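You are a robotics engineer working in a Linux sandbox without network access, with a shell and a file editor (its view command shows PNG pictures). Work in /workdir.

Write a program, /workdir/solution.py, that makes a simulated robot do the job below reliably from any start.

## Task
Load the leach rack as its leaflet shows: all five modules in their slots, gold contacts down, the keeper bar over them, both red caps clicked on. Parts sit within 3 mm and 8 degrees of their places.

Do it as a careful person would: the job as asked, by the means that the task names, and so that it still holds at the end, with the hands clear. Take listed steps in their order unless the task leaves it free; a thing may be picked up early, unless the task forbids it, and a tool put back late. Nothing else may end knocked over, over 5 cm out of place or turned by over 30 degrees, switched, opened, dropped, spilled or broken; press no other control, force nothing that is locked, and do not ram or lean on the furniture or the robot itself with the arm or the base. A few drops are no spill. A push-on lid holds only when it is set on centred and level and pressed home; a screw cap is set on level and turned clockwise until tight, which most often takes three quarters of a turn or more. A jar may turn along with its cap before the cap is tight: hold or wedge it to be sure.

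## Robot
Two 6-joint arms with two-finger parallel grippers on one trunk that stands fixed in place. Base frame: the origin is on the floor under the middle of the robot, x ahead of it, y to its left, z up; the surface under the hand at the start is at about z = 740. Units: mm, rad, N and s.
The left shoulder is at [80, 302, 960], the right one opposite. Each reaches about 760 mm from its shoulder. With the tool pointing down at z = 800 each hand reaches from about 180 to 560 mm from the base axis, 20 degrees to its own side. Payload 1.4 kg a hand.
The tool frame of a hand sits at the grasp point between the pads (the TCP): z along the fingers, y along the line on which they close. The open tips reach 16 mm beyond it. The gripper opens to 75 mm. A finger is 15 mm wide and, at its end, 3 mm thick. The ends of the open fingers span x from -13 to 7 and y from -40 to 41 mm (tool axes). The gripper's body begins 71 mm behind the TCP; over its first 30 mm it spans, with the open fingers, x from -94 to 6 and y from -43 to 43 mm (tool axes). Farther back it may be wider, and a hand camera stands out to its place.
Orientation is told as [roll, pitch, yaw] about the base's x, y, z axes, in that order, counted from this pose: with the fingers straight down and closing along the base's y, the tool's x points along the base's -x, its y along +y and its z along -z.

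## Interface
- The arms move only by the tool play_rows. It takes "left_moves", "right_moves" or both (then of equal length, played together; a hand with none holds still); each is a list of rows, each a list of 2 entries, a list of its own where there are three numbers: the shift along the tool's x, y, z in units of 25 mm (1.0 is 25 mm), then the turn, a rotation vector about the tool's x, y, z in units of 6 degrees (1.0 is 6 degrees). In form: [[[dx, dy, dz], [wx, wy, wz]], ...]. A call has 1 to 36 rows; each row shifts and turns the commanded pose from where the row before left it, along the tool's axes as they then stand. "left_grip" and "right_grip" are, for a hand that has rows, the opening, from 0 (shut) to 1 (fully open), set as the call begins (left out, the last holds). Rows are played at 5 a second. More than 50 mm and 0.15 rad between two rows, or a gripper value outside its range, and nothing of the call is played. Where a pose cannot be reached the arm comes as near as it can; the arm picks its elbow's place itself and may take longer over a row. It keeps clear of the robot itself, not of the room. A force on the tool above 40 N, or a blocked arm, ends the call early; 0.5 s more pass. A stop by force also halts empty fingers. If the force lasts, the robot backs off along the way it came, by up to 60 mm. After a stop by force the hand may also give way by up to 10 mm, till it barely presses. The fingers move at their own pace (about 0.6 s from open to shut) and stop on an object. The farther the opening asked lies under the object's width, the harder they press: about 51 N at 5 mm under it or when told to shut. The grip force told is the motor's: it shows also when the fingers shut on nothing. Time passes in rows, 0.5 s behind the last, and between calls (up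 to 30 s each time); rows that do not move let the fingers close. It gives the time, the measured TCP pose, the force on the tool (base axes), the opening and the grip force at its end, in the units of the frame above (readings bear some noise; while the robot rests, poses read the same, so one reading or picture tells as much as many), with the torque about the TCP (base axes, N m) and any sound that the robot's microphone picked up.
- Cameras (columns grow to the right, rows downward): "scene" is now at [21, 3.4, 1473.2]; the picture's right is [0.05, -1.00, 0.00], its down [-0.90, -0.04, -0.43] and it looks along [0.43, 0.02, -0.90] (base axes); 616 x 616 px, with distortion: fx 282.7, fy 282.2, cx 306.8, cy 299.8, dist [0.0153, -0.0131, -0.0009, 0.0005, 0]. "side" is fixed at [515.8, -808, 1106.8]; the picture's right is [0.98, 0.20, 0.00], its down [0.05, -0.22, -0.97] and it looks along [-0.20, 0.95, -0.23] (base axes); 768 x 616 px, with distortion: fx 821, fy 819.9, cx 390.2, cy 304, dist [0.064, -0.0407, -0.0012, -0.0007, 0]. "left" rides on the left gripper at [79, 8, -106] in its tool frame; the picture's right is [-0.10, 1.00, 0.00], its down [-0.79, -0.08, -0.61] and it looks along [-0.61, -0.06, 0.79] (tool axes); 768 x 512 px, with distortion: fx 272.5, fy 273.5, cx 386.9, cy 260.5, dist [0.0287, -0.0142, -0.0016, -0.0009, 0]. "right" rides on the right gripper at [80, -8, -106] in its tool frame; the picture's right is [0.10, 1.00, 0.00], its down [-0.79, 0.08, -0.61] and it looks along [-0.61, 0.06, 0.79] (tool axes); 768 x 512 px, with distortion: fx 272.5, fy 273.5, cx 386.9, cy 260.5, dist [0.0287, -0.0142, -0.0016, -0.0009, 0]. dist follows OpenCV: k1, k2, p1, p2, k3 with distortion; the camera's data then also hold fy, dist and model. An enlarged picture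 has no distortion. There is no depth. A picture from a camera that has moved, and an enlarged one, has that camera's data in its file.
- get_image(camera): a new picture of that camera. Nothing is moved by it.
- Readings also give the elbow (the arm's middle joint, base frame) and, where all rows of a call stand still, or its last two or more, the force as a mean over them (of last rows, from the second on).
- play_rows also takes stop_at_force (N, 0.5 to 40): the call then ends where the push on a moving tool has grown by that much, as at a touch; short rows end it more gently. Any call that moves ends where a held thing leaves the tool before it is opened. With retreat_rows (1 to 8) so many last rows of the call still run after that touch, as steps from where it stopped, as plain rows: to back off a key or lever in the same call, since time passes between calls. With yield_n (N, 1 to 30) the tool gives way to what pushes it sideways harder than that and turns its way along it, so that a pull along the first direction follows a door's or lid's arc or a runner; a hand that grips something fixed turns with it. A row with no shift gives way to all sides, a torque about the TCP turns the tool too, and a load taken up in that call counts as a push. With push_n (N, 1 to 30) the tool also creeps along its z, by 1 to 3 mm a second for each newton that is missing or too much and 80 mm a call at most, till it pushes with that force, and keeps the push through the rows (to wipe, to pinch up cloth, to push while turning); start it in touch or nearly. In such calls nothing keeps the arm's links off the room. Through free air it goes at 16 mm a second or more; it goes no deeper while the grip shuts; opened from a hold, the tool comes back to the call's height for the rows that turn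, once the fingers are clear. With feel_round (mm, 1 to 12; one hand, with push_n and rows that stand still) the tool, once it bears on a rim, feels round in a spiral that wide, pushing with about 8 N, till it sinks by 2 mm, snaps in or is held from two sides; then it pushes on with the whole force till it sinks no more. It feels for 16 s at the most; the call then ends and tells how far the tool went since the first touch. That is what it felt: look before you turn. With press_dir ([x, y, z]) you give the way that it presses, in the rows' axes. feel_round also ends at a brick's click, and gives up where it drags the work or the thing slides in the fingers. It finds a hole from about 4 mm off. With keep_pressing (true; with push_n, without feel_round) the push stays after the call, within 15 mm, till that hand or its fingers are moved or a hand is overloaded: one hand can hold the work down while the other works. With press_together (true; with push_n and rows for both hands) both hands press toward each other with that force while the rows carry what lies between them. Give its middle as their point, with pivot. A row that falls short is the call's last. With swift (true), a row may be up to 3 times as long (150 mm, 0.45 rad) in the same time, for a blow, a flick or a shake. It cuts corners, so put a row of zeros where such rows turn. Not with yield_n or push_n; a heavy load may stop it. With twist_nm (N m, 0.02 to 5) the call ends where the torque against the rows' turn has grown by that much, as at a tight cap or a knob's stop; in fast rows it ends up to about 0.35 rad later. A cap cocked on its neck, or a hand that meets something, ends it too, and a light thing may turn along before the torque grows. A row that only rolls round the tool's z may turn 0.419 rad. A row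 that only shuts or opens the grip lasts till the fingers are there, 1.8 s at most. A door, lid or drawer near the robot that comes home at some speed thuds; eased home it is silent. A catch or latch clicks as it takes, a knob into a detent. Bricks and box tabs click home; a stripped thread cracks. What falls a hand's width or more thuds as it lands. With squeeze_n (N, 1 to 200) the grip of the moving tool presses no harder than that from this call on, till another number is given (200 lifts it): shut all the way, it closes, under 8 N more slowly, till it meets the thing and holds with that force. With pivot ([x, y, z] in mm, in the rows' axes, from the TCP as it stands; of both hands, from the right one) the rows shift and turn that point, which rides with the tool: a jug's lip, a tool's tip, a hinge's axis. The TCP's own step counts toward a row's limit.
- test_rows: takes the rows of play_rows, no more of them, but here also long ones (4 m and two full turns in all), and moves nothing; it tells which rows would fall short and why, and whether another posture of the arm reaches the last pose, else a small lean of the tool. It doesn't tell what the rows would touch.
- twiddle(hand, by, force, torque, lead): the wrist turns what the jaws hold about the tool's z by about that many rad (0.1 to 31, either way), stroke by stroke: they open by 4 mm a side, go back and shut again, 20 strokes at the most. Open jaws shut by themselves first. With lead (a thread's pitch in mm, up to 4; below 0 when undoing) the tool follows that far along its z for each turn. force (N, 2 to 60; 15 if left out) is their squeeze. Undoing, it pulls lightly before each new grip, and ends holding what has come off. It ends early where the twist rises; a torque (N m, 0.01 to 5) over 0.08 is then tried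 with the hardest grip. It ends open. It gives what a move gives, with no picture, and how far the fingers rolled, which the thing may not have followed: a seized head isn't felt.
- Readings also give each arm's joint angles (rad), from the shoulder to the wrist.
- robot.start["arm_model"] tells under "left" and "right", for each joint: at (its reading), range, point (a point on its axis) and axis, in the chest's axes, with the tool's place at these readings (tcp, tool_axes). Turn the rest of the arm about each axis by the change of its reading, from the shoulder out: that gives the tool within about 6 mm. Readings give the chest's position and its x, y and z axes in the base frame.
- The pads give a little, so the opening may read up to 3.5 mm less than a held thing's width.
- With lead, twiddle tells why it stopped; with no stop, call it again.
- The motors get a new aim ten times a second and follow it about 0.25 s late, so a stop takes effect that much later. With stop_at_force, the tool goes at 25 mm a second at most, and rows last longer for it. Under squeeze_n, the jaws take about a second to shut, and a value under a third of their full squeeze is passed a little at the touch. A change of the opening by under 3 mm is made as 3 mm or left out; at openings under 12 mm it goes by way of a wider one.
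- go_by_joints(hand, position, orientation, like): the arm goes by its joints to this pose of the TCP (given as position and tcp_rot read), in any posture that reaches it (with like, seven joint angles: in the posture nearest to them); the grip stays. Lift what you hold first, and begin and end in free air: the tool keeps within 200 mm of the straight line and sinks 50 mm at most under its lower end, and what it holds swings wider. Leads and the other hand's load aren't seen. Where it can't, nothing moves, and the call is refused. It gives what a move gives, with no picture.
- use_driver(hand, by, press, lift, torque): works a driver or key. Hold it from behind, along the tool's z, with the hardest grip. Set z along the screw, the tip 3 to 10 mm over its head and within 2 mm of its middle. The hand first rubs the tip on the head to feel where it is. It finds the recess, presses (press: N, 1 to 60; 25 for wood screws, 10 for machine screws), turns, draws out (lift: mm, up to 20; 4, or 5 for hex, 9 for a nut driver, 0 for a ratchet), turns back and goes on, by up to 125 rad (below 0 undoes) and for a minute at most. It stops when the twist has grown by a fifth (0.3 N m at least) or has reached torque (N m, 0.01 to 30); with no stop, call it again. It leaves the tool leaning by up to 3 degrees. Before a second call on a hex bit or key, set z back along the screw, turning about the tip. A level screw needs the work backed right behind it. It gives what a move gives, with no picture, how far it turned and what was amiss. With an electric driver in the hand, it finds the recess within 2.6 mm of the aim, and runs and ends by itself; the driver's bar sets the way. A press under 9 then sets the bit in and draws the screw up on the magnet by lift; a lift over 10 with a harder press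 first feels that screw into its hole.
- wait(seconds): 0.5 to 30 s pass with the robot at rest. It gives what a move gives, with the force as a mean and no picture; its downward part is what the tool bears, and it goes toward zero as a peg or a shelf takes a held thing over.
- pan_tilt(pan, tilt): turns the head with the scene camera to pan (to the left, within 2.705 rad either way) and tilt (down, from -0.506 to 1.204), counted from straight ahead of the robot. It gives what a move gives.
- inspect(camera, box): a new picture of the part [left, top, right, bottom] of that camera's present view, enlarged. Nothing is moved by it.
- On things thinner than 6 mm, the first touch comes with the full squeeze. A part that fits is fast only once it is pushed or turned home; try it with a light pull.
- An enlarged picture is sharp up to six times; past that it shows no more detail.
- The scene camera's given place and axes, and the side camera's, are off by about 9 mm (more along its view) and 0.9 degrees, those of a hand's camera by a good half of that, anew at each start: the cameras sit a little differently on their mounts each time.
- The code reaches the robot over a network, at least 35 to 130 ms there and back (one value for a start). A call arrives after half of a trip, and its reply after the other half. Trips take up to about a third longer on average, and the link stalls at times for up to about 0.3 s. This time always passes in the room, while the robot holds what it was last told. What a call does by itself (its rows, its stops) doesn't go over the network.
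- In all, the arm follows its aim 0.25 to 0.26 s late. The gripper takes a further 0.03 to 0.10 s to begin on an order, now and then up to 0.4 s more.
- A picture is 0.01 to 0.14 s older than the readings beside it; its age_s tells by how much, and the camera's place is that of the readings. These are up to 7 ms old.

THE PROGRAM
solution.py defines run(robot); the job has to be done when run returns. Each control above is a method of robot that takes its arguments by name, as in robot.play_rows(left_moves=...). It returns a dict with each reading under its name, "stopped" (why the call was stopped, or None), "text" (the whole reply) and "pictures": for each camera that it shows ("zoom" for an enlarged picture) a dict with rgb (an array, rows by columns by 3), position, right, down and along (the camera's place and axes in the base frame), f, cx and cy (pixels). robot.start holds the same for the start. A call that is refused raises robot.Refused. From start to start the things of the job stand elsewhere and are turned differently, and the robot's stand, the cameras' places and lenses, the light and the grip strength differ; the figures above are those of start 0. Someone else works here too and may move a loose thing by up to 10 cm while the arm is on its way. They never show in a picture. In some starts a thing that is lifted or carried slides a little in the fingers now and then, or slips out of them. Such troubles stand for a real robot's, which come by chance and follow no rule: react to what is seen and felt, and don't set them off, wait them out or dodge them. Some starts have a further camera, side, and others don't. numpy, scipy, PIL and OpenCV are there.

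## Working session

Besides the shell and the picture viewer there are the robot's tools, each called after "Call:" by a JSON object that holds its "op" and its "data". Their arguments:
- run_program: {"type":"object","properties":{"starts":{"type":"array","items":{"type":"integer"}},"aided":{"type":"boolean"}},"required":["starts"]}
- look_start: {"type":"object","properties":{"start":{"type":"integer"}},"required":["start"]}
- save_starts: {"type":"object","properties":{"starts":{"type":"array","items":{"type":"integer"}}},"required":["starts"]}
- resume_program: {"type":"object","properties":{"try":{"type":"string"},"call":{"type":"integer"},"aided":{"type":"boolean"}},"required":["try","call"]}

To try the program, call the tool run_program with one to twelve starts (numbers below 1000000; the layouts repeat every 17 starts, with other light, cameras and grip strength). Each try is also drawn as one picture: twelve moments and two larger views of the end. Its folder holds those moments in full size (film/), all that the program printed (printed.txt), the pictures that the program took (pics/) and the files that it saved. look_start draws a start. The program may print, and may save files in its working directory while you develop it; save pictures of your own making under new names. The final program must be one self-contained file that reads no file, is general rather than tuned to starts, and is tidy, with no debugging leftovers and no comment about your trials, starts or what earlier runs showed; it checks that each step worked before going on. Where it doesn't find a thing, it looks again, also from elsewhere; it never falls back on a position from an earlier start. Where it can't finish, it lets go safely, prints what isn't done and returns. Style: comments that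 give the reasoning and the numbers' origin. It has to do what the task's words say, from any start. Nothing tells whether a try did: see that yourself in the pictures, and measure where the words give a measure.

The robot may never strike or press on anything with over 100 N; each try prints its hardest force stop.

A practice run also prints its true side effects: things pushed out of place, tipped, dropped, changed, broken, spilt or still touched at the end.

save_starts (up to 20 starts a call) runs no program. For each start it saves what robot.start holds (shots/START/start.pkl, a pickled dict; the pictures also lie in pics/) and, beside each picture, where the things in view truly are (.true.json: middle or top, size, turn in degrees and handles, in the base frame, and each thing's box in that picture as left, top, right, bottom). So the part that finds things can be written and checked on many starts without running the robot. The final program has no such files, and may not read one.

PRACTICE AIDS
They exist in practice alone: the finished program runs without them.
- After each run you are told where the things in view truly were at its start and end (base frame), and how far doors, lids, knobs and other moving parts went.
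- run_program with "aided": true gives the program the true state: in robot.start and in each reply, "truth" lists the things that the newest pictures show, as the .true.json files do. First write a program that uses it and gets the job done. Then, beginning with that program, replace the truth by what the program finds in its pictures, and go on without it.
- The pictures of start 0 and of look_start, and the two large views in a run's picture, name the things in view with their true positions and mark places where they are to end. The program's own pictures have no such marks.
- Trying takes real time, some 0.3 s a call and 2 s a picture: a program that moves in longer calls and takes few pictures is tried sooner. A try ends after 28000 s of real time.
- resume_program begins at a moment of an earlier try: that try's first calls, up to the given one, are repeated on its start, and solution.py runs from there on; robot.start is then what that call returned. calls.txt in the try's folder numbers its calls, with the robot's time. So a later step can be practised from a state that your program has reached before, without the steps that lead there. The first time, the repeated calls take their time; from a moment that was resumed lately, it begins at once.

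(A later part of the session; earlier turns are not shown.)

```bash
cd /workdir && cat src/d_job.py | sed -n 420,861p
```

```text
    # ------------------------------------------------------------ choosing hand and grip

    def strain(self, arm, goal, opening, things):
        """How hard a tool pose is on reach, joint limits and elbow room; infinite where it won't do."""
        q, error = arm.chain.solve(shifted(goal, Z * 45), arm.chain.zero)
        margin = np.minimum(q - arm.chain.low, arm.chain.high - q)
        if error > 0.1 or margin.min() < 0.12:
            return np.inf
        hand = gripper(opening)
        room = min([clearance(hand, goal, STAND, np.eye(4)) - 12]
                   + [clearance(hand, goal, shape, pose) for shape, pose in things
                      if apart(pose, goal) < 130 + shape.size[:2].max() / 2])
        if room < 1:
            return np.inf
        outside = self.board is not None and clearance(hand, goal, MARGINS, self.board) < 0
        # A grip like one that has failed is tried again only when others have, too.
        failures = sum(np.all(np.abs(gap(goal, other)) < spread(15, 6)) for other in self.failed)
        return ((0.5 / margin[2]) ** 2 + (0.15 / np.delete(margin, 2).min()) ** 2 + (3 / room) ** 2
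                + 5 * outside + 2 * failures)

    def grips(self, shape):
        """All ways to grip the thing, as (cost, arm, grasp, opening)."""
        sides = (0, 90, 180, 270) if shape is CAP_ON_SIDE else (0, 180) if shape in FALLEN else (0,)
        for (rank, (tip, offset, opening)), lean, side, arm in itertools.product(
                enumerate(HANDLING[shape].grips), LEANS, sides, [arm for arm in self.arms if arm not in self.busy]):
            grasp = level([0, 0, 0], side * DEG) @ grasp_of(tip, lean * DEG, offset)
            yield ((lean + 12) / 22) ** 2 + 0.3 * rank, arm, grasp, opening

    def plan(self, shape, pose, seats, rack):
        """The easiest way to take the part from its pose to one of the seats, given in the frame of that rack."""
        at_start = [*self.surroundings(without=pose), *self.ground, *self.busy.values()]
        at_seat = [*self.surroundings(rack, without=pose), *self.ground]
        best = NO_PLAN
        for cost, arm, grasp, opening in self.grips(shape):
            if cost > best.cost:
                continue
            taking, start = min(((self.strain(arm, way @ grasp, opening, at_start), way)
                                 for way in turned(shape, pose)), key=lambda pair: pair[0])
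            if cost + taking < best.cost:
                putting, end = min(((self.strain(arm, rack @ way @ grasp, HANDLING[shape].free, at_seat), way)
                                    for seat in seats for way in turned(shape, seat)), key=lambda pair: pair[0])
                best = cheapest([best, Plan(cost + taking + putting, arm, start, end, grasp, opening)])
        return best

    def choose(self, shape, seat, rack):
        """The easiest plan for any of the loose parts that belong in this seat."""
        return cheapest(self.plan(shape, pose, [seat], rack) for kind, pose in self.loose if kind is shape)

    # ------------------------------------------------------------ taking and seating a part

    def take(self, shape, plan):
        """Grip the part and give its pose in the tool frame; None for one that lies otherwise than thought."""
        arm, pose, views = plan.arm, plan.pose, []
        say(shape.name, arm.side, round(plan.cost, 2), pose[:3, 3].round(), 'lean', round(np.arcsin(plan.grasp[0, 2]) / DEG), plan.grasp[:3, 3].round(1), plan.opening, 'yaws', round(yaw_of(plan.pose) / DEG), round(yaw_of(plan.seat) / DEG), shape.ways)
        self.loose = [pair for pair in self.loose if apart(pair[1], pose) > 1]
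        others = [thing for thing in [*self.surroundings(), *self.busy.values()]
                  if thing[0] is not RACK or shape is not RACK]
        self.failed.append(pose @ plan.grasp)
        doubt = {BAR: spread([4, 6, 4], 5), CAP_ON_SIDE: spread([4, 6, 1.5], [0.5, 0.5, 15])}.get(
            shape, spread([4, 6, 4], 4) if shape in FALLEN or self.busy else spread([4, 6, 1.5], [1, 0.3, 4]))
        for rise in (60, 0, 0, 0, 0, 0):
            arm.approach(shifted(pose @ plan.grasp, Z * rise), 30 if rise else 38,
                         self.travel_height if rise else None, plan.opening)
            views[1:] = [arm.picture(np.vstack([square(corner, 15) for corner in apply(pose, shape.corners)]))]
            alone = settle(shape, pose, views[-1], others, 12 if rise else 5, doubt)
            # The first look and the latest lie apart, so together they tell the distance.
            fit = Fit(shape, plan.pose, doubt, views, others, alone.pose)
            if rise and shape.name == CAP.name:     # lower down, the hand's shadow lies on it
                kind, place, share = cap_attitude(fit.pose, views[0], others)
                if share > 0.6 and (kind is not shape or not kind.round and place[:3, 0] @ pose[:3, 0] < 0.9):
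                    say('   lies otherwise', kind.ways, kind is CAP, place[:3, 3].round(), round(yaw_of(place) / DEG))
                    self.failed.pop()
                    self.loose.append((kind, place))
                    return None
            if rise and shape in FALLEN:
                near = fallen_fit(shape, fit.pose, views[0], others)
                say('   near', np.round(near.share, 2), dg(gap(pose, near.pose)))
                if near.share[0] > 0.6 and np.any(np.abs(gap(pose, near.pose)) > spread(8, 6)):
                    self.failed.pop()
                    self.loose.append((shape, near.pose))
                    return None
            pose = fit.pose
            off = gap(pose @ frame(plan.grasp[:3, 3]), arm.pose @ frame(rotation=plan.grasp[:3, :3].T))
            say('   take', len(_Rec.log), rise, dg(off), np.round(alone.share + fit.share, 2), dg(gap(plan.pose, pose)))
            if max(alone.share[0], fit.share[-1]) < 0.3:
                self.vacant.append((shape.name, plan.pose))
                raise Trouble(f"the {shape.name} is not where it was")
            if not rise and np.all(np.abs(off[:3]) < [2.5, 2, 1.5]):
                break
        if shape in FALLEN:     # it is 3 mm thick, so the fingertips have to bear on what it lies on
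            arm.slide(-pose[:3, 2] * HANDLING[shape].sink, step=3)
            say('   sunk', dg(gap(pose @ plan.grasp, arm.pose)), arm.reply[arm.side + '_contact_force'])
        arm.grip(0)
        if shape in FALLEN or self.busy: say('   opening', arm.opening)
        if not holds(arm, shape):
            arm.grip(plan.opening)
            raise Trouble(f"the fingers missed the {shape.name}")
        self.failed.pop()
        return inverse(arm.pose) @ pose

    def release(self, arm, shape):
        """Take the push off, open the fingers and draw them straight up."""
        arm.wanted = arm.motors
        arm.play([arm.wanted - arm.lags()] * 2)
        arm.grip(HANDLING[shape].free)
        arm.slide(Z * 40)

    def set_down(self, arm, shape, goal):
        """Let go of the held part with the tool at the goal; if it lands on something, try again first."""
        for _ in range(3):
            with contextlib.suppress(Trouble):
                arm.approach(shifted(goal, Z * 15), height=self.travel_height)
                arm.slide(-Z * 15, step=5)
            if apart(arm.pose, goal) < 8:
                break
        self.release(arm, shape)

    def measure(self, arm, shape, held):
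        """The rack's pose in this arm's reckoning, the part's in the tool frame, and whether both cameras saw it."""
        if not holds(arm, shape):
            raise Trouble(f"the {shape.name} has slipped out of the fingers")
        part = arm.pose @ between_pads(held)
        near = arm.picture(np.vstack([apply(self.rack, RACK.corners), apply(part, shape.corners)]))
        far = self.head.picture(square(self.rack[:3, 3] + Z * 30, 105))
        far.hiding = near.hiding
        hidden = self.surroundings()[1:] + [(shape, part)]
        by_hand = settle(RACK, self.rack, near, hidden, 6, spread([4, 4, 1.5], [0.5, 0.5, 2]))
        by_head = settle(RACK, self.rack, far, hidden, 6, STANDING)
        # The arm may hide the plate from the scene camera, and the modules may hide it from a low hand.
        if by_hand.share[0] < 0.5 and by_head.share[0] < 0.7:
            raise Trouble("the rack is not where it was")
        self.rack = by_head.pose if by_head.share[0] >= 0.7 else self.rack
        rack = by_hand.pose if by_hand.share[0] >= 0.5 else self.rack
        far.pose = rack @ inverse(self.rack) @ far.pose
        hidden = self.surroundings(rack)
        # The pads fix the part sideways; in their plane it may have slid or turned. The hand camera
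        # sees a module edge on, so there the scene camera leads the search. It tells the distance of a
        # cap poorly, so that is sought only up and down, the way its weight and the pin push it.
        doubt = spread([0.8, 0.3, 2] if shape is CAP else [3, 0.3, 2], [0.4, 2, 0.4])
        fit = Fit(shape, part, doubt, [near, far], hidden)
        for step, enough in ((1, 1.8), (2.5, 1.0)):
            if sum(fit.share) < enough:
                spans = {} if shape is CAP else {"x": (10 * step, step), "pitch": (8 * step * DEG, 2 * step * DEG)}
                steps = grid(z=(8 * step, step), **spans)
                start = search(shape, part, far if shape in HOLDERS else near, hidden, steps, step)
                slid = Fit(shape, start, doubt, [near, far], hidden)
                if sum(slid.share) > sum(fit.share) + 0.15:
                    fit = slid
                    say('     slid', step)
        say('   measure', len(_Rec.log), np.round(by_hand.share + by_head.share, 2), dg(gap(self.rack, rack)), np.round(fit.share, 2), dg(gap(part, fit.pose)))
        return rack, inverse(arm.pose) @ fit.pose, min(fit.share) > 0.5

    def lower(self, shape, plan, held):
        """Bring the held part over its seat, by sight, and let it down into it.

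        The arm comes to rest a good millimetre off, anew each time, and a seat takes about as much.
        """
        arm, sink, rack, snaps = plan.arm, HANDLING[shape].sink, self.rack, self.sounds["snap"]
        known = held        # what one camera alone tells is not built upon, lest its errors add up
        aim = np.zeros(2)
        for attempt in range(30):
            rise = sink + (4 if attempt else 20)
            hover = plan.seat @ frame([*aim, rise])
            arm.approach(rack @ hover @ inverse(held), height=None if attempt else self.travel_height)
            rack, held, sure = self.measure(arm, shape, known)
            known = held if sure else known
            off = ends_off(shape, rack @ hover, arm.pose @ held)
            say('  hover', off.ravel().round(1))
            if not attempt or np.any(np.abs(off) > np.array([1, 0.9, 3]) + min(0.06 * attempt, 0.7)):
                continue
            arm.slide(-Z * (rise + 2), step=7)
            if self.sounds["snap"] > snaps:
                return
            rack, held, _ = self.measure(arm, shape, known)
            off = ends_off(shape, rack @ plan.seat, arm.pose @ held)
            say('  down', dg(gap(rack @ plan.seat, arm.pose @ held)), arm.reply[arm.side + '_contact_force'])
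            # A part that has missed stays up by its whole sink, at one end at least, or goes down beside.
            if np.all(np.abs(off) < [5, 2.5, max(6, sink - 6)]):
                if shape is not CAP and off[:, 2].max() > 3:
                    arm.press(12)       # it rubs on one side, and the soft arm pushes with only 5 N
                    say('  pressed', dg(gap(rack @ plan.seat, arm.pose @ held)))
                if shape is not CAP or self.click(arm, snaps):
                    return
            # It slides off on the side to which it erred, so the next aim goes a little to the other.
            miss = off[:, :2].mean(0)
            aim = np.clip(aim - 0.6 * miss / max(np.linalg.norm(miss), 1), -2, 2)
        raise Trouble(f"the {shape.name} does not go into its place")

    def click(self, arm, snaps):
        """Press the held cap down by steps till it snaps, and tell if it did; more could pry it off again."""
        for force in (7, 10, 13, 16, 20):
            if self.sounds["snap"] > snaps:
                break
            arm.press(force)
            say('  press', force, arm.reply[arm.side + '_contact_force'], self.sounds["snap"])
        return self.sounds["snap"] > snaps

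    def seat(self, shape, plan, held):
        """Lower the held part into its seat; after a failure, stand back, look at the rack anew and try again."""
        for tries_left in (2, 1, 0):
            try:
                return self.lower(shape, plan, held)
            except Trouble as trouble:
                if not tries_left or not holds(plan.arm, shape):
                    raise
                print(f"Trying again: {trouble}.")
                say('TROUBLE in lower', len(_Rec.log), trouble)
                self.take_stock()

    def load(self, shape, plan):
        """Take a loose part to its seat, or else put it back."""
        held = self.take(shape, plan)
        if held is not None:
            self.deliver(shape, plan, held, plan.arm.pose)

    def deliver(self, shape, plan, held, origin):
        """Seat the held part, or else let it go with the tool at the origin."""
        arm = plan.arm
        try:
            if shape is CAP and apart(self.rack @ plan.seat, plan.pose) < 4:
                self.click(arm, self.sounds["snap"])      # it sits on its post already
            else:
                self.seat(shape, plan, held)
        except Trouble:
            if holds(arm, shape):
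                self.failed.append(origin)
                self.set_down(arm, shape, origin)
            raise
        self.release(arm, shape)

    def plan_handover(self, shape, pose, seat):
        """For a fallen module: the plan to hold it up, with the seat in the base frame, that lets the other hand seat it."""
        # Midway between the arms and 15 degrees short of upright, neither wrist comes to its limit.
        stands = [level([410, 0, self.travel_height + 10], yaw * DEG) @ frame(rotation=rot(-X * 15 * DEG))
                  for yaw in range(0, 360, 20)]
        things, best = [*self.surroundings(without=pose), *self.ground], NO_PLAN
        picks = [Plan(cost + self.strain(arm, pose @ grasp, opening, things), arm, pose, None, grasp, opening)
                 for cost, arm, grasp, opening in self.grips(shape)]
        for pick in sorted(picks, key=lambda pick: pick.cost)[:24]:
            for stand in stands:
                goal = stand @ inverse(UPRIGHT) @ pick.grasp
                cost = pick.cost + self.strain(pick.arm, goal, pick.opening, things)
                if cost + 2 < best.cost:    # the other hand's part costs 1 at the least; a gain under 1 is not sought
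                    self.busy = {pick.arm: (gripper(HANDLING[shape].free), goal)}
                    cost += self.plan(FALLEN[shape], stand, [seat], self.rack).cost
                    best, self.busy = cheapest([best, pick._replace(cost=cost, seat=goal)]), {}
        return best

    def hand_over(self, shape, plan, seat):
        """Pinch a fallen module by its edges and turn it up; the other hand takes it by its faces and seats it."""
        giver, module = plan.arm, FALLEN[shape]
        held = self.take(shape, plan)
        if held is None:
            return
        origin = giver.pose
        try:
            giver.approach(plan.seat, height=self.travel_height + 25)
            if not holds(giver, shape):
                raise Trouble(f"the {shape.name} has slipped out of the fingers")
            self.busy = {giver: (gripper(HANDLING[shape].free), giver.pose)}
            second = self.plan(module, giver.pose @ between_pads(held) @ UPRIGHT, [seat], self.rack)
            if second.arm is None:
                raise Trouble(f"the other hand does not reach the {shape.name}")
            held = self.take(module, second)
        except Trouble:
            self.park(next(arm for arm in self.arms if arm is not giver))
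            if holds(giver, shape):
                self.failed.append(origin)
                self.set_down(giver, shape, origin)
            raise
        finally:
            self.busy = {}
        giver.grip(HANDLING[shape].free)
        giver.slide(-giver.pose[:3, 2] * 50)
        self.park(giver)
        back = [way @ inverse(held) for way in turned(module, level(plan.pose[:3, 3], yaw_of(plan.pose)))]
        self.deliver(module, second, held, min(back, key=lambda goal: self.strain(second.arm, goal, 13, [])))

    def free_spots(self, shape, pose, more=()):
        """Poses on the board with 25 mm of room for the part, in the rack's frame, the handiest first."""
        things = [*self.surroundings(without=pose), *more]
        spots = [self.board @ level([x, y, 0], yaw * DEG) for x in (-90, -30, 30) for y in range(-240, 241, 30)
                 for yaw in range(0, 360 // shape.ways, 90)]
        spots = [spot for spot in spots if all(clearance(shape, spot, *thing) > 25 for thing in things)]
        spots.sort(key=lambda spot: np.linalg.norm(spot[:2, 3] - [360, np.sign(pose[1, 3]) * 150]))
        return [inverse(self.rack) @ spot for spot in spots]

    def relocate(self, shape, plan):
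        """Set a loose part down in another place; the next survey tells how it came to lie."""
        if plan.arm is None:
            raise Trouble(f"a {shape.name} lies out of reach")
        held = self.take(shape, plan)
        if held is not None:
            self.set_down(plan.arm, shape, self.rack @ plan.seat @ inverse(held))
            self.loose = []

    def move_cap(self):
        """Turn a fallen cap a quarter toward standing; if it can't be turned or seated from there, bring it nearer."""
        shape, pose = next(pair for pair in self.loose if pair[0].name == CAP.name)
        spots = self.free_spots(CAP, pose)
        yaws = [0] if shape.round else range(0, 360, 30)
        seats = [spot @ level([0, 0, 0], yaw * DEG) for spot in spots[:2] for yaw in yaws]
        # The leans allow 70 degrees. It then stands on its rim, and falls the rest when let go.
        tipped = [spot @ level(Z * 9.5, yaw * DEG) @ frame(rotation=rot(-Y * 70 * DEG)) @ frame(-CAP_MIDDLE)
                  for spot in spots[:3] for yaw in range(0, 360, 45)]

        def with_next_step(plan):
            goals = [SEATS[len(self.seated)][1]] if shape is CAP else tipped
            later = self.plan(shape, self.rack @ plan.seat, goals, self.rack)
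            return plan._replace(cost=plan.cost + min(later.cost, 99))

        plan = NO_PLAN if shape is CAP else self.plan(shape, pose, tipped, self.rack)
        if plan.arm is None:
            plans = (self.plan(shape, pose, [seat], self.rack) for seat in seats)
            plan = cheapest(with_next_step(plan) for plan in plans if plan.arm)
        self.relocate(shape, plan)

    def place_rack(self, seats, choices):
        """Draw the rack nearer, or slide it back, as little from its place as these seats allow.

        If the bar or a cap lies in the rack's way, that is put aside instead, and the answer is False.
        """
        def moved(drawn):
            return shifted(self.rack, X * (self.drawn - drawn))

        costs = {}
        for drawn in choices:
            path = [moved(way) for way in np.linspace(self.drawn, drawn, 4) if abs(way - self.drawn) > 6]
            blocking = [(shape, pose) for shape, pose in self.loose + self.holders
                        if any(clearance(RACK, rack, shape, pose) < 3 for rack in path)]
            if blocking:
                shape, pose = blocking[0]
                # Up to a cost of 6, that of a 50 degree lean, the work can do without the draw.
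                if min(costs.values(), default=np.inf) < 6 or shape.name not in (BAR.name, CAP.name):
                    break
                spots = self.free_spots(shape, pose, [(RACK, moved(choices[-1]))])
                self.relocate(shape, self.plan(shape, pose, spots[:8], self.rack))
                return False
            costs[drawn] = max(min(self.choose(shape, seat, moved(drawn)).cost, 99) for shape, seat in seats)
            if costs[drawn] < 3.4:      # about the cost of a 40 degree lean with the elbow still well bent
                break
        drawn = min(costs, key=costs.get, default=self.drawn)
        say('place_rack', costs)
        if abs(drawn - self.drawn) > 6:
            self.slide_rack(X * (self.drawn - drawn))
        return True

    def slide_rack(self, shift):
        """Take the rack by its post and slide it over the board."""
        things = self.surroundings()
        plan = cheapest(Plan(cost + self.strain(arm, self.rack @ grasp, opening, things)
                             + self.strain(arm, shifted(self.rack @ grasp, shift), opening, []),
                             arm, self.rack, np.eye(4), grasp, opening)
                        for cost, arm, grasp, opening in self.grips(RACK))
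        if plan.cost == np.inf:
            raise Trouble("the rack's post is out of reach")
        arm = plan.arm
        self.take(RACK, plan)
        start = arm.pose[:3, 3]
        try:
            # The soft joints give by 10 to 30 mm before the rack follows, so the rest is asked for again.
            for _ in range(4):
                rest = (start + shift - arm.pose[:3, 3]) * [1, 1, 0]
                if np.linalg.norm(rest) < 3:
                    break
                arm.slide(rest, step=6)
        finally:
            shift = (arm.pose[:3, 3] - start) * [1, 1, 0]
            self.rack, self.drawn = shifted(self.rack, shift), self.drawn - shift[0]
            self.release(arm, RACK)
        self.take_stock()
        say('rack now', self.rack[:3, 3], yaw_of(self.rack) / DEG, self.drawn)

    # ------------------------------------------------------------ the whole

    def next_step(self):
        """Do what the first empty seat needs."""
        done = len(self.seated)
        shape, seat = SEATS[done]
        if not self.knows([shape]):
            self.survey([kind for kind, _ in SEATS[done:]])
        if not self.knows([shape]):
            self.vacant = []        # perhaps it was the close look that erred
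            raise Trouble(f"no {shape.name} is to be seen")
        if done == 0 and not self.place_rack([SEATS[0], SEATS[len(LONG_SLOTS)]], (0, 35, 60, 75)):
            return
        # Bar and caps are within reach at 35 mm, which leaves the rack inside the 5 cm allowed.
        if done == MODULES and self.drawn > 41 and not self.place_rack([SEATS[MODULES]], (35,)):
            return
        plan = self.choose(shape, seat, self.rack)
        for kind, pose in self.loose:
            # A fallen module waits till its standing neighbours are gone, unless it lies on the rack.
            if FALLEN.get(kind) is shape and (plan.arm is None or self.floor(pose[:3, 3]) > self.board[2, 3]):
                first = self.plan_handover(kind, pose, seat)
                if first.arm:
                    return self.hand_over(kind, first, seat)
        if plan.arm:
            self.load(shape, plan)
        elif shape is CAP:
            self.move_cap()
        else:
            raise Trouble(f"no {shape.name} is within reach")

    def work(self):
        for tries_left, y in zip((3, 2, 1, 0), (0, 0, 300, -300)):
            try:
                self.calibrate(np.array([470, y, PLATE_Z]))
                break
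            except Trouble as trouble:
                say('TROUBLE', len(_Rec.log), trouble)
                if not tries_left:
                    raise
                print(f"Trying again: {trouble}.")
        say(self.rack[:3, 3], round(yaw_of(self.rack) / DEG, 1), [a.offsets.round(3) for a in self.arms])
        setbacks = 0
        for _ in range(4 * len(SEATS)):
            try:
                self.take_stock()
                if len(self.seated) == len(SEATS):
                    return
                self.next_step()
            except Trouble as trouble:
                say('TROUBLE', len(_Rec.log), trouble)
                setbacks, self.loose = setbacks + 1, []
                if setbacks > 8:
                    raise
                print(f"Trying again: {trouble}.")
        raise Trouble("the steps do not get on")


def run(robot):
    job = Job(robot)
    try:
        job.work()
        print("The rack is loaded: five modules, the keeper bar and both caps.")
    except (Trouble, robot.Refused) as trouble:
        missing = collections.Counter(shape.name for shape, _ in SEATS[len(job.seated):])
        print(f"Not finished: {trouble}. Not in place:", ", ".join(f"{n} x {name}" for name, n in missing.items()))
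        for arm in job.arms:
            with contextlib.suppress(Trouble, robot.Refused):
                job.park(arm)
```

```bash
cd /workdir && cat src/a_base.py src/b2_shape.py
```

```text
"""Load the leach rack in the leaflet's order: three long modules, two short ones, the keeper bar, two caps.

The arms' readings are off by millimetres and degrees, and a slot leaves about one millimetre, so
all is done by sight. Models of the parts are fitted to the edges in the pictures. Looks at the
rack first tie arms and cameras together. Then each part is found by its colour, measured from
near by, gripped, held over its seat until the cameras agree that it is in line, and let down.
After each step the scene camera counts what sits in the rack, and the first empty seat is next.

Lengths are in mm and angles in rad, unless they are multiplied by DEG.
"""
import collections
import contextlib
import functools
import itertools
import re

import cv2
import numpy as np
from scipy.optimize import least_squares
from scipy.spatial import ConvexHull
from scipy.spatial.transform import Rotation

DEG = np.pi / 180
X, Y, Z = np.eye(3)


class Trouble(Exception):
    """A step that cannot be finished; the text says what is amiss."""


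# ---------------------------------------------------------------- poses (4 x 4, mm)

def rot(vector):
    return cv2.Rodrigues(np.asarray(vector, float))[0]


def rotvec(matrix):
    return Rotation.from_matrix(matrix).as_rotvec()


def frame(position=(0, 0, 0), rotation=None):
    pose = np.eye(4)
    pose[:3, 3] = position
    if rotation is not None:
        pose[:3, :3] = rotation
    return pose


def level(position, yaw):
    return frame(position, rot(Z * yaw))


def inverse(pose):
    return frame(-pose[:3, :3].T @ pose[:3, 3], pose[:3, :3].T)


def apply(pose, points):
    return np.asarray(points, float) @ pose[:3, :3].T + pose[:3, 3]


def shifted(pose, shift):
    return frame(shift) @ pose


def nudged(pose, step):
    """The pose after a shift step[:3] and a turn step[3:] in its own axes."""
    return pose @ frame(step[:3], rot(step[3:]))


def gap(a, b):
    """The step that takes pose a to pose b."""
    step = inverse(a) @ b
    return np.r_[step[:3, 3], rotvec(step[:3, :3])]


def apart(a, b):
    return np.linalg.norm(a[:3, 3] - b[:3, 3])


def yaw_of(pose):
    return np.arctan2(pose[1, 0], pose[0, 0])


def unit(vectors):
    return vectors / np.linalg.norm(vectors, axis=-1, keepdims=True)


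def pointing_down(yaw, lean):
    """Tool axes; a lean below zero tips the wrist toward the hand camera's side."""
    return rot(Z * yaw) @ np.diag([-1.0, 1.0, -1.0]) @ rot(Y * lean)


# ---------------------------------------------------------------- shapes, and fitting them to pictures

class Solid:
    """A convex body, given by its corners."""

    def __init__(self, corners):
        self.corners = np.asarray(corners, float)
        hull = ConvexHull(self.corners)
        self.planes = np.unique(hull.equations.round(6), axis=0)
        self.edges = []
        for face, (simplex, neighbours) in enumerate(zip(hull.simplices, hull.neighbors)):
            for k, other in enumerate(neighbours):
                normals = hull.equations[[face, other], :3]
                if other > face and normals[0] @ normals[1] < 0.9999:
                    self.edges.append((*self.corners[np.delete(simplex, k)], normals))
        self.wire = np.vstack([self.corners] + [spaced(a, b, 5) for a, b, _ in self.edges])

    def outline(self, eye, spacing):
        """Points of the silhouette and its directions, such that View.normals point outward."""
        points, directions = [], []
        for a, b, normals in self.edges:
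            facing = normals @ (eye - a)
            if facing[0] * facing[1] < 0:
                line = spaced(a, b, spacing)
                points.append(line)
                directions += [unit(b - a) * np.sign(np.cross(b - a, a - eye) @ normals.sum(0))] * len(line)
        return np.vstack(points), np.array(directions)

    def blocks(self, eye, points, margin, depth=1.0):
        """Whether the body, grown by margin, lies on the rays from the eye to depth times as far as the points."""
        room = margin - self.planes[:, :3] @ eye - self.planes[:, 3]
        rate = (points - eye) @ self.planes[:, :3].T + 1e-9
        enters = np.where(rate < 0, room / rate, 0).max(1)
        leaves = np.where(rate > 0, room / rate, depth).min(1)
        return (enters > 0) & (enters < np.minimum(leaves, depth))

    def distance(self, points):
        """A lower bound of the points' least distance from the body; below zero inside."""
        return (points @ self.planes[:, :3].T + self.planes[:, 3]).max(1).min()


def spaced(a, b, spacing):
    count = int(np.linalg.norm(b - a) / spacing) + 1
    return np.linspace(a, b, 2 * count + 1)[1::2]


def rim(length, width, radius, z=0.0, at=(0, 0)):
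    """Corners of a rounded rectangle, counterclockwise."""
    corners = []
    for k, (sx, sy) in enumerate([(1, 1), (-1, 1), (-1, -1), (1, -1)]):
        for angle in (k + np.linspace(0, 1, 6 if radius else 1)) * np.pi / 2:
            corners.append([at[0] + sx * (length / 2 - radius) + radius * np.cos(angle),
                            at[1] + sy * (width / 2 - radius) + radius * np.sin(angle), z])
    corners = np.array(corners)
    return corners[np.linalg.norm(corners - np.roll(corners, 1, 0), axis=1) > 1e-6]


def block(length, width, low, high, radius=0.0, at=(0, 0)):
    return Solid(np.vstack([rim(length, width, radius, z, at) for z in (low, high)]))


def rod(width, low, high, at=(0, 0)):
    return block(width, width, low, high, width / 2, at)


def curve(corners, spacing):
    """Points and directions along a closed line on a face that looks up; outward if counterclockwise."""
    legs = [(spaced(a, b, spacing), unit(a - b)) for a, b in zip(corners, np.roll(corners, -1, 0))]
    return np.vstack([line for line, _ in legs]), np.vstack([[way] * len(line) for line, way in legs])


class Shape:
    """A thing's bodies, and what tells it from its surroundings in a picture.

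    tint makes an image that is higher on the thing than beside it. The thing is fitted by the
    silhouette of its faces (all bodies unless told) and by the closed curves on its top, sampled
    every spacing mm. It is looked for among patches of that image, each kind given by its level
    and least width. ways is the number of turns about z in which it looks the same.
    """

    def __init__(self, name, solids, tint=None, faces=None, curves=(), spacing=2.5, patches=(), ways=2):
        self.name, self.solids, self.tint, self.curves = name, solids, tint, curves
        self.spacing, self.patches, self.ways, self.round = spacing, patches, ways, ways > 2
        self.faces = solids if faces is None else faces
        self.corners = np.vstack([solid.corners for solid in solids])
        self.wire = np.vstack([solid.wire for solid in solids])
        self.size = np.ptp(self.corners, axis=0)

    def outline(self, view, pose, others):
        """Points of the outline that this view should show, and their directions (the thing's axes)."""
        eye = apply(inverse(pose), view.eye)
        pieces = []
        for face in self.faces:
            points, directions = face.outline(eye, self.spacing)
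            free = np.ones(len(points), bool)
            for other in self.faces:
                if other is not face:
                    free &= ~other.blocks(eye, points, 0.5, depth=3)
            pieces.append((points[free], directions[free]))
        for points, directions in self.curves:
            free = np.ones(len(points), bool)
            for solid in self.solids:
                free &= ~solid.blocks(eye, points + Z * 0.7, 0.5)
            pieces.append((points[free], directions[free]))
        points, directions = (np.vstack(part) for part in zip(*pieces))
        world = apply(pose, points)
        free = view.inside(view.pixels(world), 4)
        for shape, place in [*others, *view.hiding]:
            back = inverse(place)
            for solid in shape.solids:
                free &= ~solid.blocks(apply(back, view.eye), apply(back, world), 0.6)
        return points[free], directions[free]


def clearance(a, pose_a, b, pose_b):
    """About the least distance between two shapes."""
    a_in_b = inverse(pose_b) @ pose_a
    wire_a, wire_b = apply(a_in_b, a.wire), apply(inverse(a_in_b), b.wire)
    return min([solid.distance(wire_a) for solid in b.solids] + [solid.distance(wire_b) for solid in a.solids])


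def search(shape, pose, view, others, steps, blur):
    """Of the poses these steps away, the one whose outline lies best on edges in the view."""
    points, directions = shape.outline(view, pose, others)
    if len(points) < 8:
        return pose
    points, directions = points[::len(points) // 120 + 1], directions[::len(points) // 120 + 1]
    blur = max(blur * view.scale(pose[:3, 3]), 1.0)
    soft = cv2.GaussianBlur(view.tinted(shape.tint), (0, 0), blur)
    normals = view.normals(apply(pose, points), directions @ pose[:3, :3].T)[1]
    moved = Rotation.from_rotvec(steps[:, 3:]).as_matrix() @ points.T + steps[:, :3, None]
    pixels = view.pixels(apply(pose, moved.transpose(0, 2, 1)))
    drop = sample(soft, pixels - normals * blur) - sample(soft, pixels + normals * blur)
    # The root counts many faint edges for more than a few strong ones.
    return nudged(pose, steps[(np.sign(drop) * np.sqrt(np.abs(drop))).mean(1).argmax()])


def grid(**spans):
    """All steps with x, y, z, roll, pitch or yaw = (limit, pitch of the grid)."""
    axes = [np.arange(-round(spans[name][0] / spans[name][1]), round(spans[name][0] / spans[name][1]) + 1)
            * spans[name][1] if name in spans else [0.0] for name in ("x", "y", "z", "roll", "pitch", "yaw")]
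    return np.stack(np.meshgrid(*axes, indexing="ij"), -1).reshape(-1, 6)


def spread(shift, turn):
    """Standard deviations of a pose along (mm) and about (degrees) its own axes."""
    return np.r_[np.broadcast_to(shift, 3), np.broadcast_to(turn, 3) * DEG]


class Fit:
    """A shape's pose from its edges in some views, held to the prior where they tell nothing.

    share is the part of the expected outline that was found in each view.
    """

    def __init__(self, shape, prior, prior_doubt, views, others=(), start=None, reaches=(3.0, 1.5, 0.8)):
        self.pose = prior if start is None else start
        for reach in reaches:
            edges = [self.edges(shape, view, others, reach) for view in views]
            for _ in range(4):
                information = np.diag(prior_doubt ** -2.0)
                pull = information @ gap(self.pose, prior)
                self.share = []
                for view, (points, found, normals, strong) in zip(views, edges):
                    world = apply(self.pose, points)
                    pixels, scale = view.pixels(world), view.scale(world)
                    off = ((found - pixels) * normals).sum(1) / scale
                    rates = np.stack([((view.pixels(world + 0.01 * axis) - pixels) * normals).sum(1)
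                                      for axis in self.pose[:3, :3].T], 1) / (0.01 * scale[:, None])
                    rows = np.c_[rates, np.cross(points, rates)]
                    noise = np.hypot(0.15, 0.4 / scale)
                    # Neighbouring points err alike, so a view counts as a dozen readings at most.
                    weight = strong / (1 + (off / np.maximum(noise, reach / 3)) ** 2) ** 2
                    weight *= min(1, 12 / max(len(points), 1)) / noise ** 2
                    # Sheen and shadow shrink or swell a whole outline by some 0.3 mm; that part of
                    # the misfit is taken out, lest it be read as distance.
                    swell = weight / (weight.sum() + 0.3 ** -2)
                    rows, off = rows - swell @ rows, off - swell @ off
                    information += rows.T @ (rows * weight[:, None])
                    pull += rows.T @ (weight * off)
                    self.share.append(np.sum(strong & (np.abs(off) < np.hypot(0.5, 1.7 / scale)))
                                      / max(len(points), 12))
                self.pose = nudged(self.pose, np.linalg.solve(information, pull))

    def edges(self, shape, view, others, reach):
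        points, directions = shape.outline(view, self.pose, others)
        pixels, normals = view.normals(apply(self.pose, points), directions @ self.pose[:3, :3].T)
        if not len(points):
            return points, pixels, normals, np.zeros(0, bool)
        image = view.tinted(shape.tint)
        scale = view.scale(self.pose[:3, 3])
        found, _ = steepest_rise(-image, pixels, normals, max(reach * scale, 2.0))
        across = normals * max(0.5 * scale, 1.5)
        drop = sample(image, found - across) - sample(image, found + across)
        return points, found, normals, drop > 1


# Tints are scaled so that a drop of 1 across an edge is well above the grain.
def brightness(rgb):
    grey = rgb.mean(-1)
    return grey / (0.08 * np.percentile(grey, 90))


def darkness(rgb):
    return -brightness(rgb)


def greenness(rgb):
    return (rgb[..., 1] - rgb[..., 2]) / (rgb.mean(-1) + 25) / 0.07


def blueness(rgb):
    return (rgb[..., 2] - rgb[..., 1]) / (rgb.mean(-1) + 25) / 0.06


def redness(rgb):
    return (rgb[..., 0] - rgb[..., 1]) / (rgb.mean(-1) + 25) / 0.15


# The kit's sizes in mm, measured in the cameras' pictures. Each part's frame has its origin in
# the middle of its underside and x along its length.
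PLATE_Z = 756.0     # the top at about 740, plus the board and the rack's plate of 8 mm each
HOLES = [(x, y) for x in (-33, -11, 11, 33) for y in (-48, -16, 16, 48)]
POST_X, SHOULDER_Z, PIN_TIP_Z, SOCKET_Z = 68.0, 31.0, 48.5, 14.0
LONG_SLOTS, SHORT_SLOTS = (-44, 0, 44), (-22, 22)

RACK = Shape("rack",
             [block(156, 152, -8, 0, 8)]
             + [block(12, 13, 0, SOCKET_Z, at=(x, side * y))
                for slots, y in ((LONG_SLOTS, 65), (SHORT_SLOTS, 32)) for x in slots for side in (-1, 1)]
             + [rod(width, 0, top, (side * POST_X, 0))
                for width, top in ((12, SHOULDER_Z), (6, PIN_TIP_Z)) for side in (-1, 1)],
             brightness, faces=[],
             curves=[curve(rim(156, 152, 8), 4)]
             + [curve(rim(8, 8, 4, at=hole)[::-2], 4) for hole in HOLES],
             patches=[(8, 20), (10, 20)])
LONG = Shape("long module", [block(133.3, 3, 0, 30)], greenness, faces=[block(133.3, 1.3, 0, 30)],
             patches=[(2, 0), (3.5, 0)])
SHORT = Shape("short module", [block(67.6, 3, 0, 30)], blueness, faces=[block(67.6, 1.2, 3, 30)], spacing=1.5,
              patches=[(1.2, 0), (2, 0), (3, 0)])
BAR = Shape("keeper bar", [block(156, 22, 0, 8, 4), block(50, 12, 8, 28, 2)], blueness,
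            curves=[curve(rim(7, 7, 3.5, 8, (side * POST_X, 0))[::-1], 2) for side in (-1, 1)],
            patches=[(3, 9), (5, 9), (9, 9)])
CAP = Shape("cap", [Solid(np.vstack([rim(width, width, width / 2, z)
                                     for width, z in ((14.6, 0), (15.6, 1), (15.6, 15), (14, 16))]))],
            redness, spacing=1.5, patches=[(3, 6)], ways=12)
# A cap that has fallen over: on its side with the hole toward -x, or with the hole up.
CAP_MIDDLE = Z * 7.9
CAP_ON_SIDE, CAP_HOLE_UP = (
    Shape("cap", [Solid(apply(frame(CAP_MIDDLE, rot(Y * turn * DEG)), CAP.corners - CAP_MIDDLE))],
          redness, spacing=1.5, ways=ways) for turn, ways in ((90, 1), (180, 12)))
# A module that has fallen flat, its contacts toward -y. UPRIGHT is its usual frame within this one.
UPRIGHT = frame([0, -15, 1.5], rot(-X * 90 * DEG))
LONG_FLAT, SHORT_FLAT = (
    Shape(module.name, [Solid(apply(UPRIGHT, module.corners))], module.tint, spacing=module.spacing,
          faces=[Solid(apply(UPRIGHT, module.faces[0].corners))], patches=module.patches, ways=1)
    for module in (LONG, SHORT))
FALLEN = {LONG_FLAT: LONG, SHORT_FLAT: SHORT}
BOARD = Shape("board", [block(270, 540, -8, 0)], darkness, faces=[], curves=[curve(rim(270, 540, 0), 8)])
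STAND = Shape("robot's stand", [block(270, 900, 700, 875, at=(35, 0))])     # in the base frame
TABLE = Shape("table", [block(700, 900, -16, -8)])      # in the board's frame, as is the next
# Where things that are not part of the job may be: clothes beside the board, the leaflet's slope behind it.
MARGINS = Shape("margins", [block(500, 200, -8, 45, at=(0, side * 390)) for side in (-1, 1)]
                + [Solid([[x, y, z] for x, z in ((185, 45), (330, 45), (330, 265)) for y in (-250, 250)])])
HOLDERS = {module: Shape("holders", [block(13, 12, 0, 11, at=(side * (module.size[0] / 2 - 1.7), 0))
                                     for side in (-1, 1)]) for module in (LONG, SHORT)}


@functools.lru_cache(None)
def gripper(opening):
    """Fingers, body, wrist and camera in the tool frame (see FINGER_EDGES and the robot's data)."""
    camera = apply(frame([79, 0, -106], rot(-Y * 38 * DEG)), block(32, 46, -30, 5).corners)
    solids = [block(100, 86, -110, -71, at=(-44, 0)), rod(70, -200, -110, (-44, 0)),
              Solid(camera), block(70, 20, -135, -100, at=(30, 0))]
    # A finger's sections from its end up: z, x of its back, thickness.
    sections = [(15.5, -6, 2.8), (-9, -26, 6.8), (-43, -58, 20), (-71, -84, 25)]
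    for finger, piece in itertools.product((-1, 1), (sections[:2], sections[1:])):
        solids.append(Solid([[x, finger * (opening / 2 + y), z] for z, back, thick in piece
                             for x, y in ((7, 0), (7, thick), (back, 0), (back, thick / 2))]))
    return Shape("gripper", solids)
```

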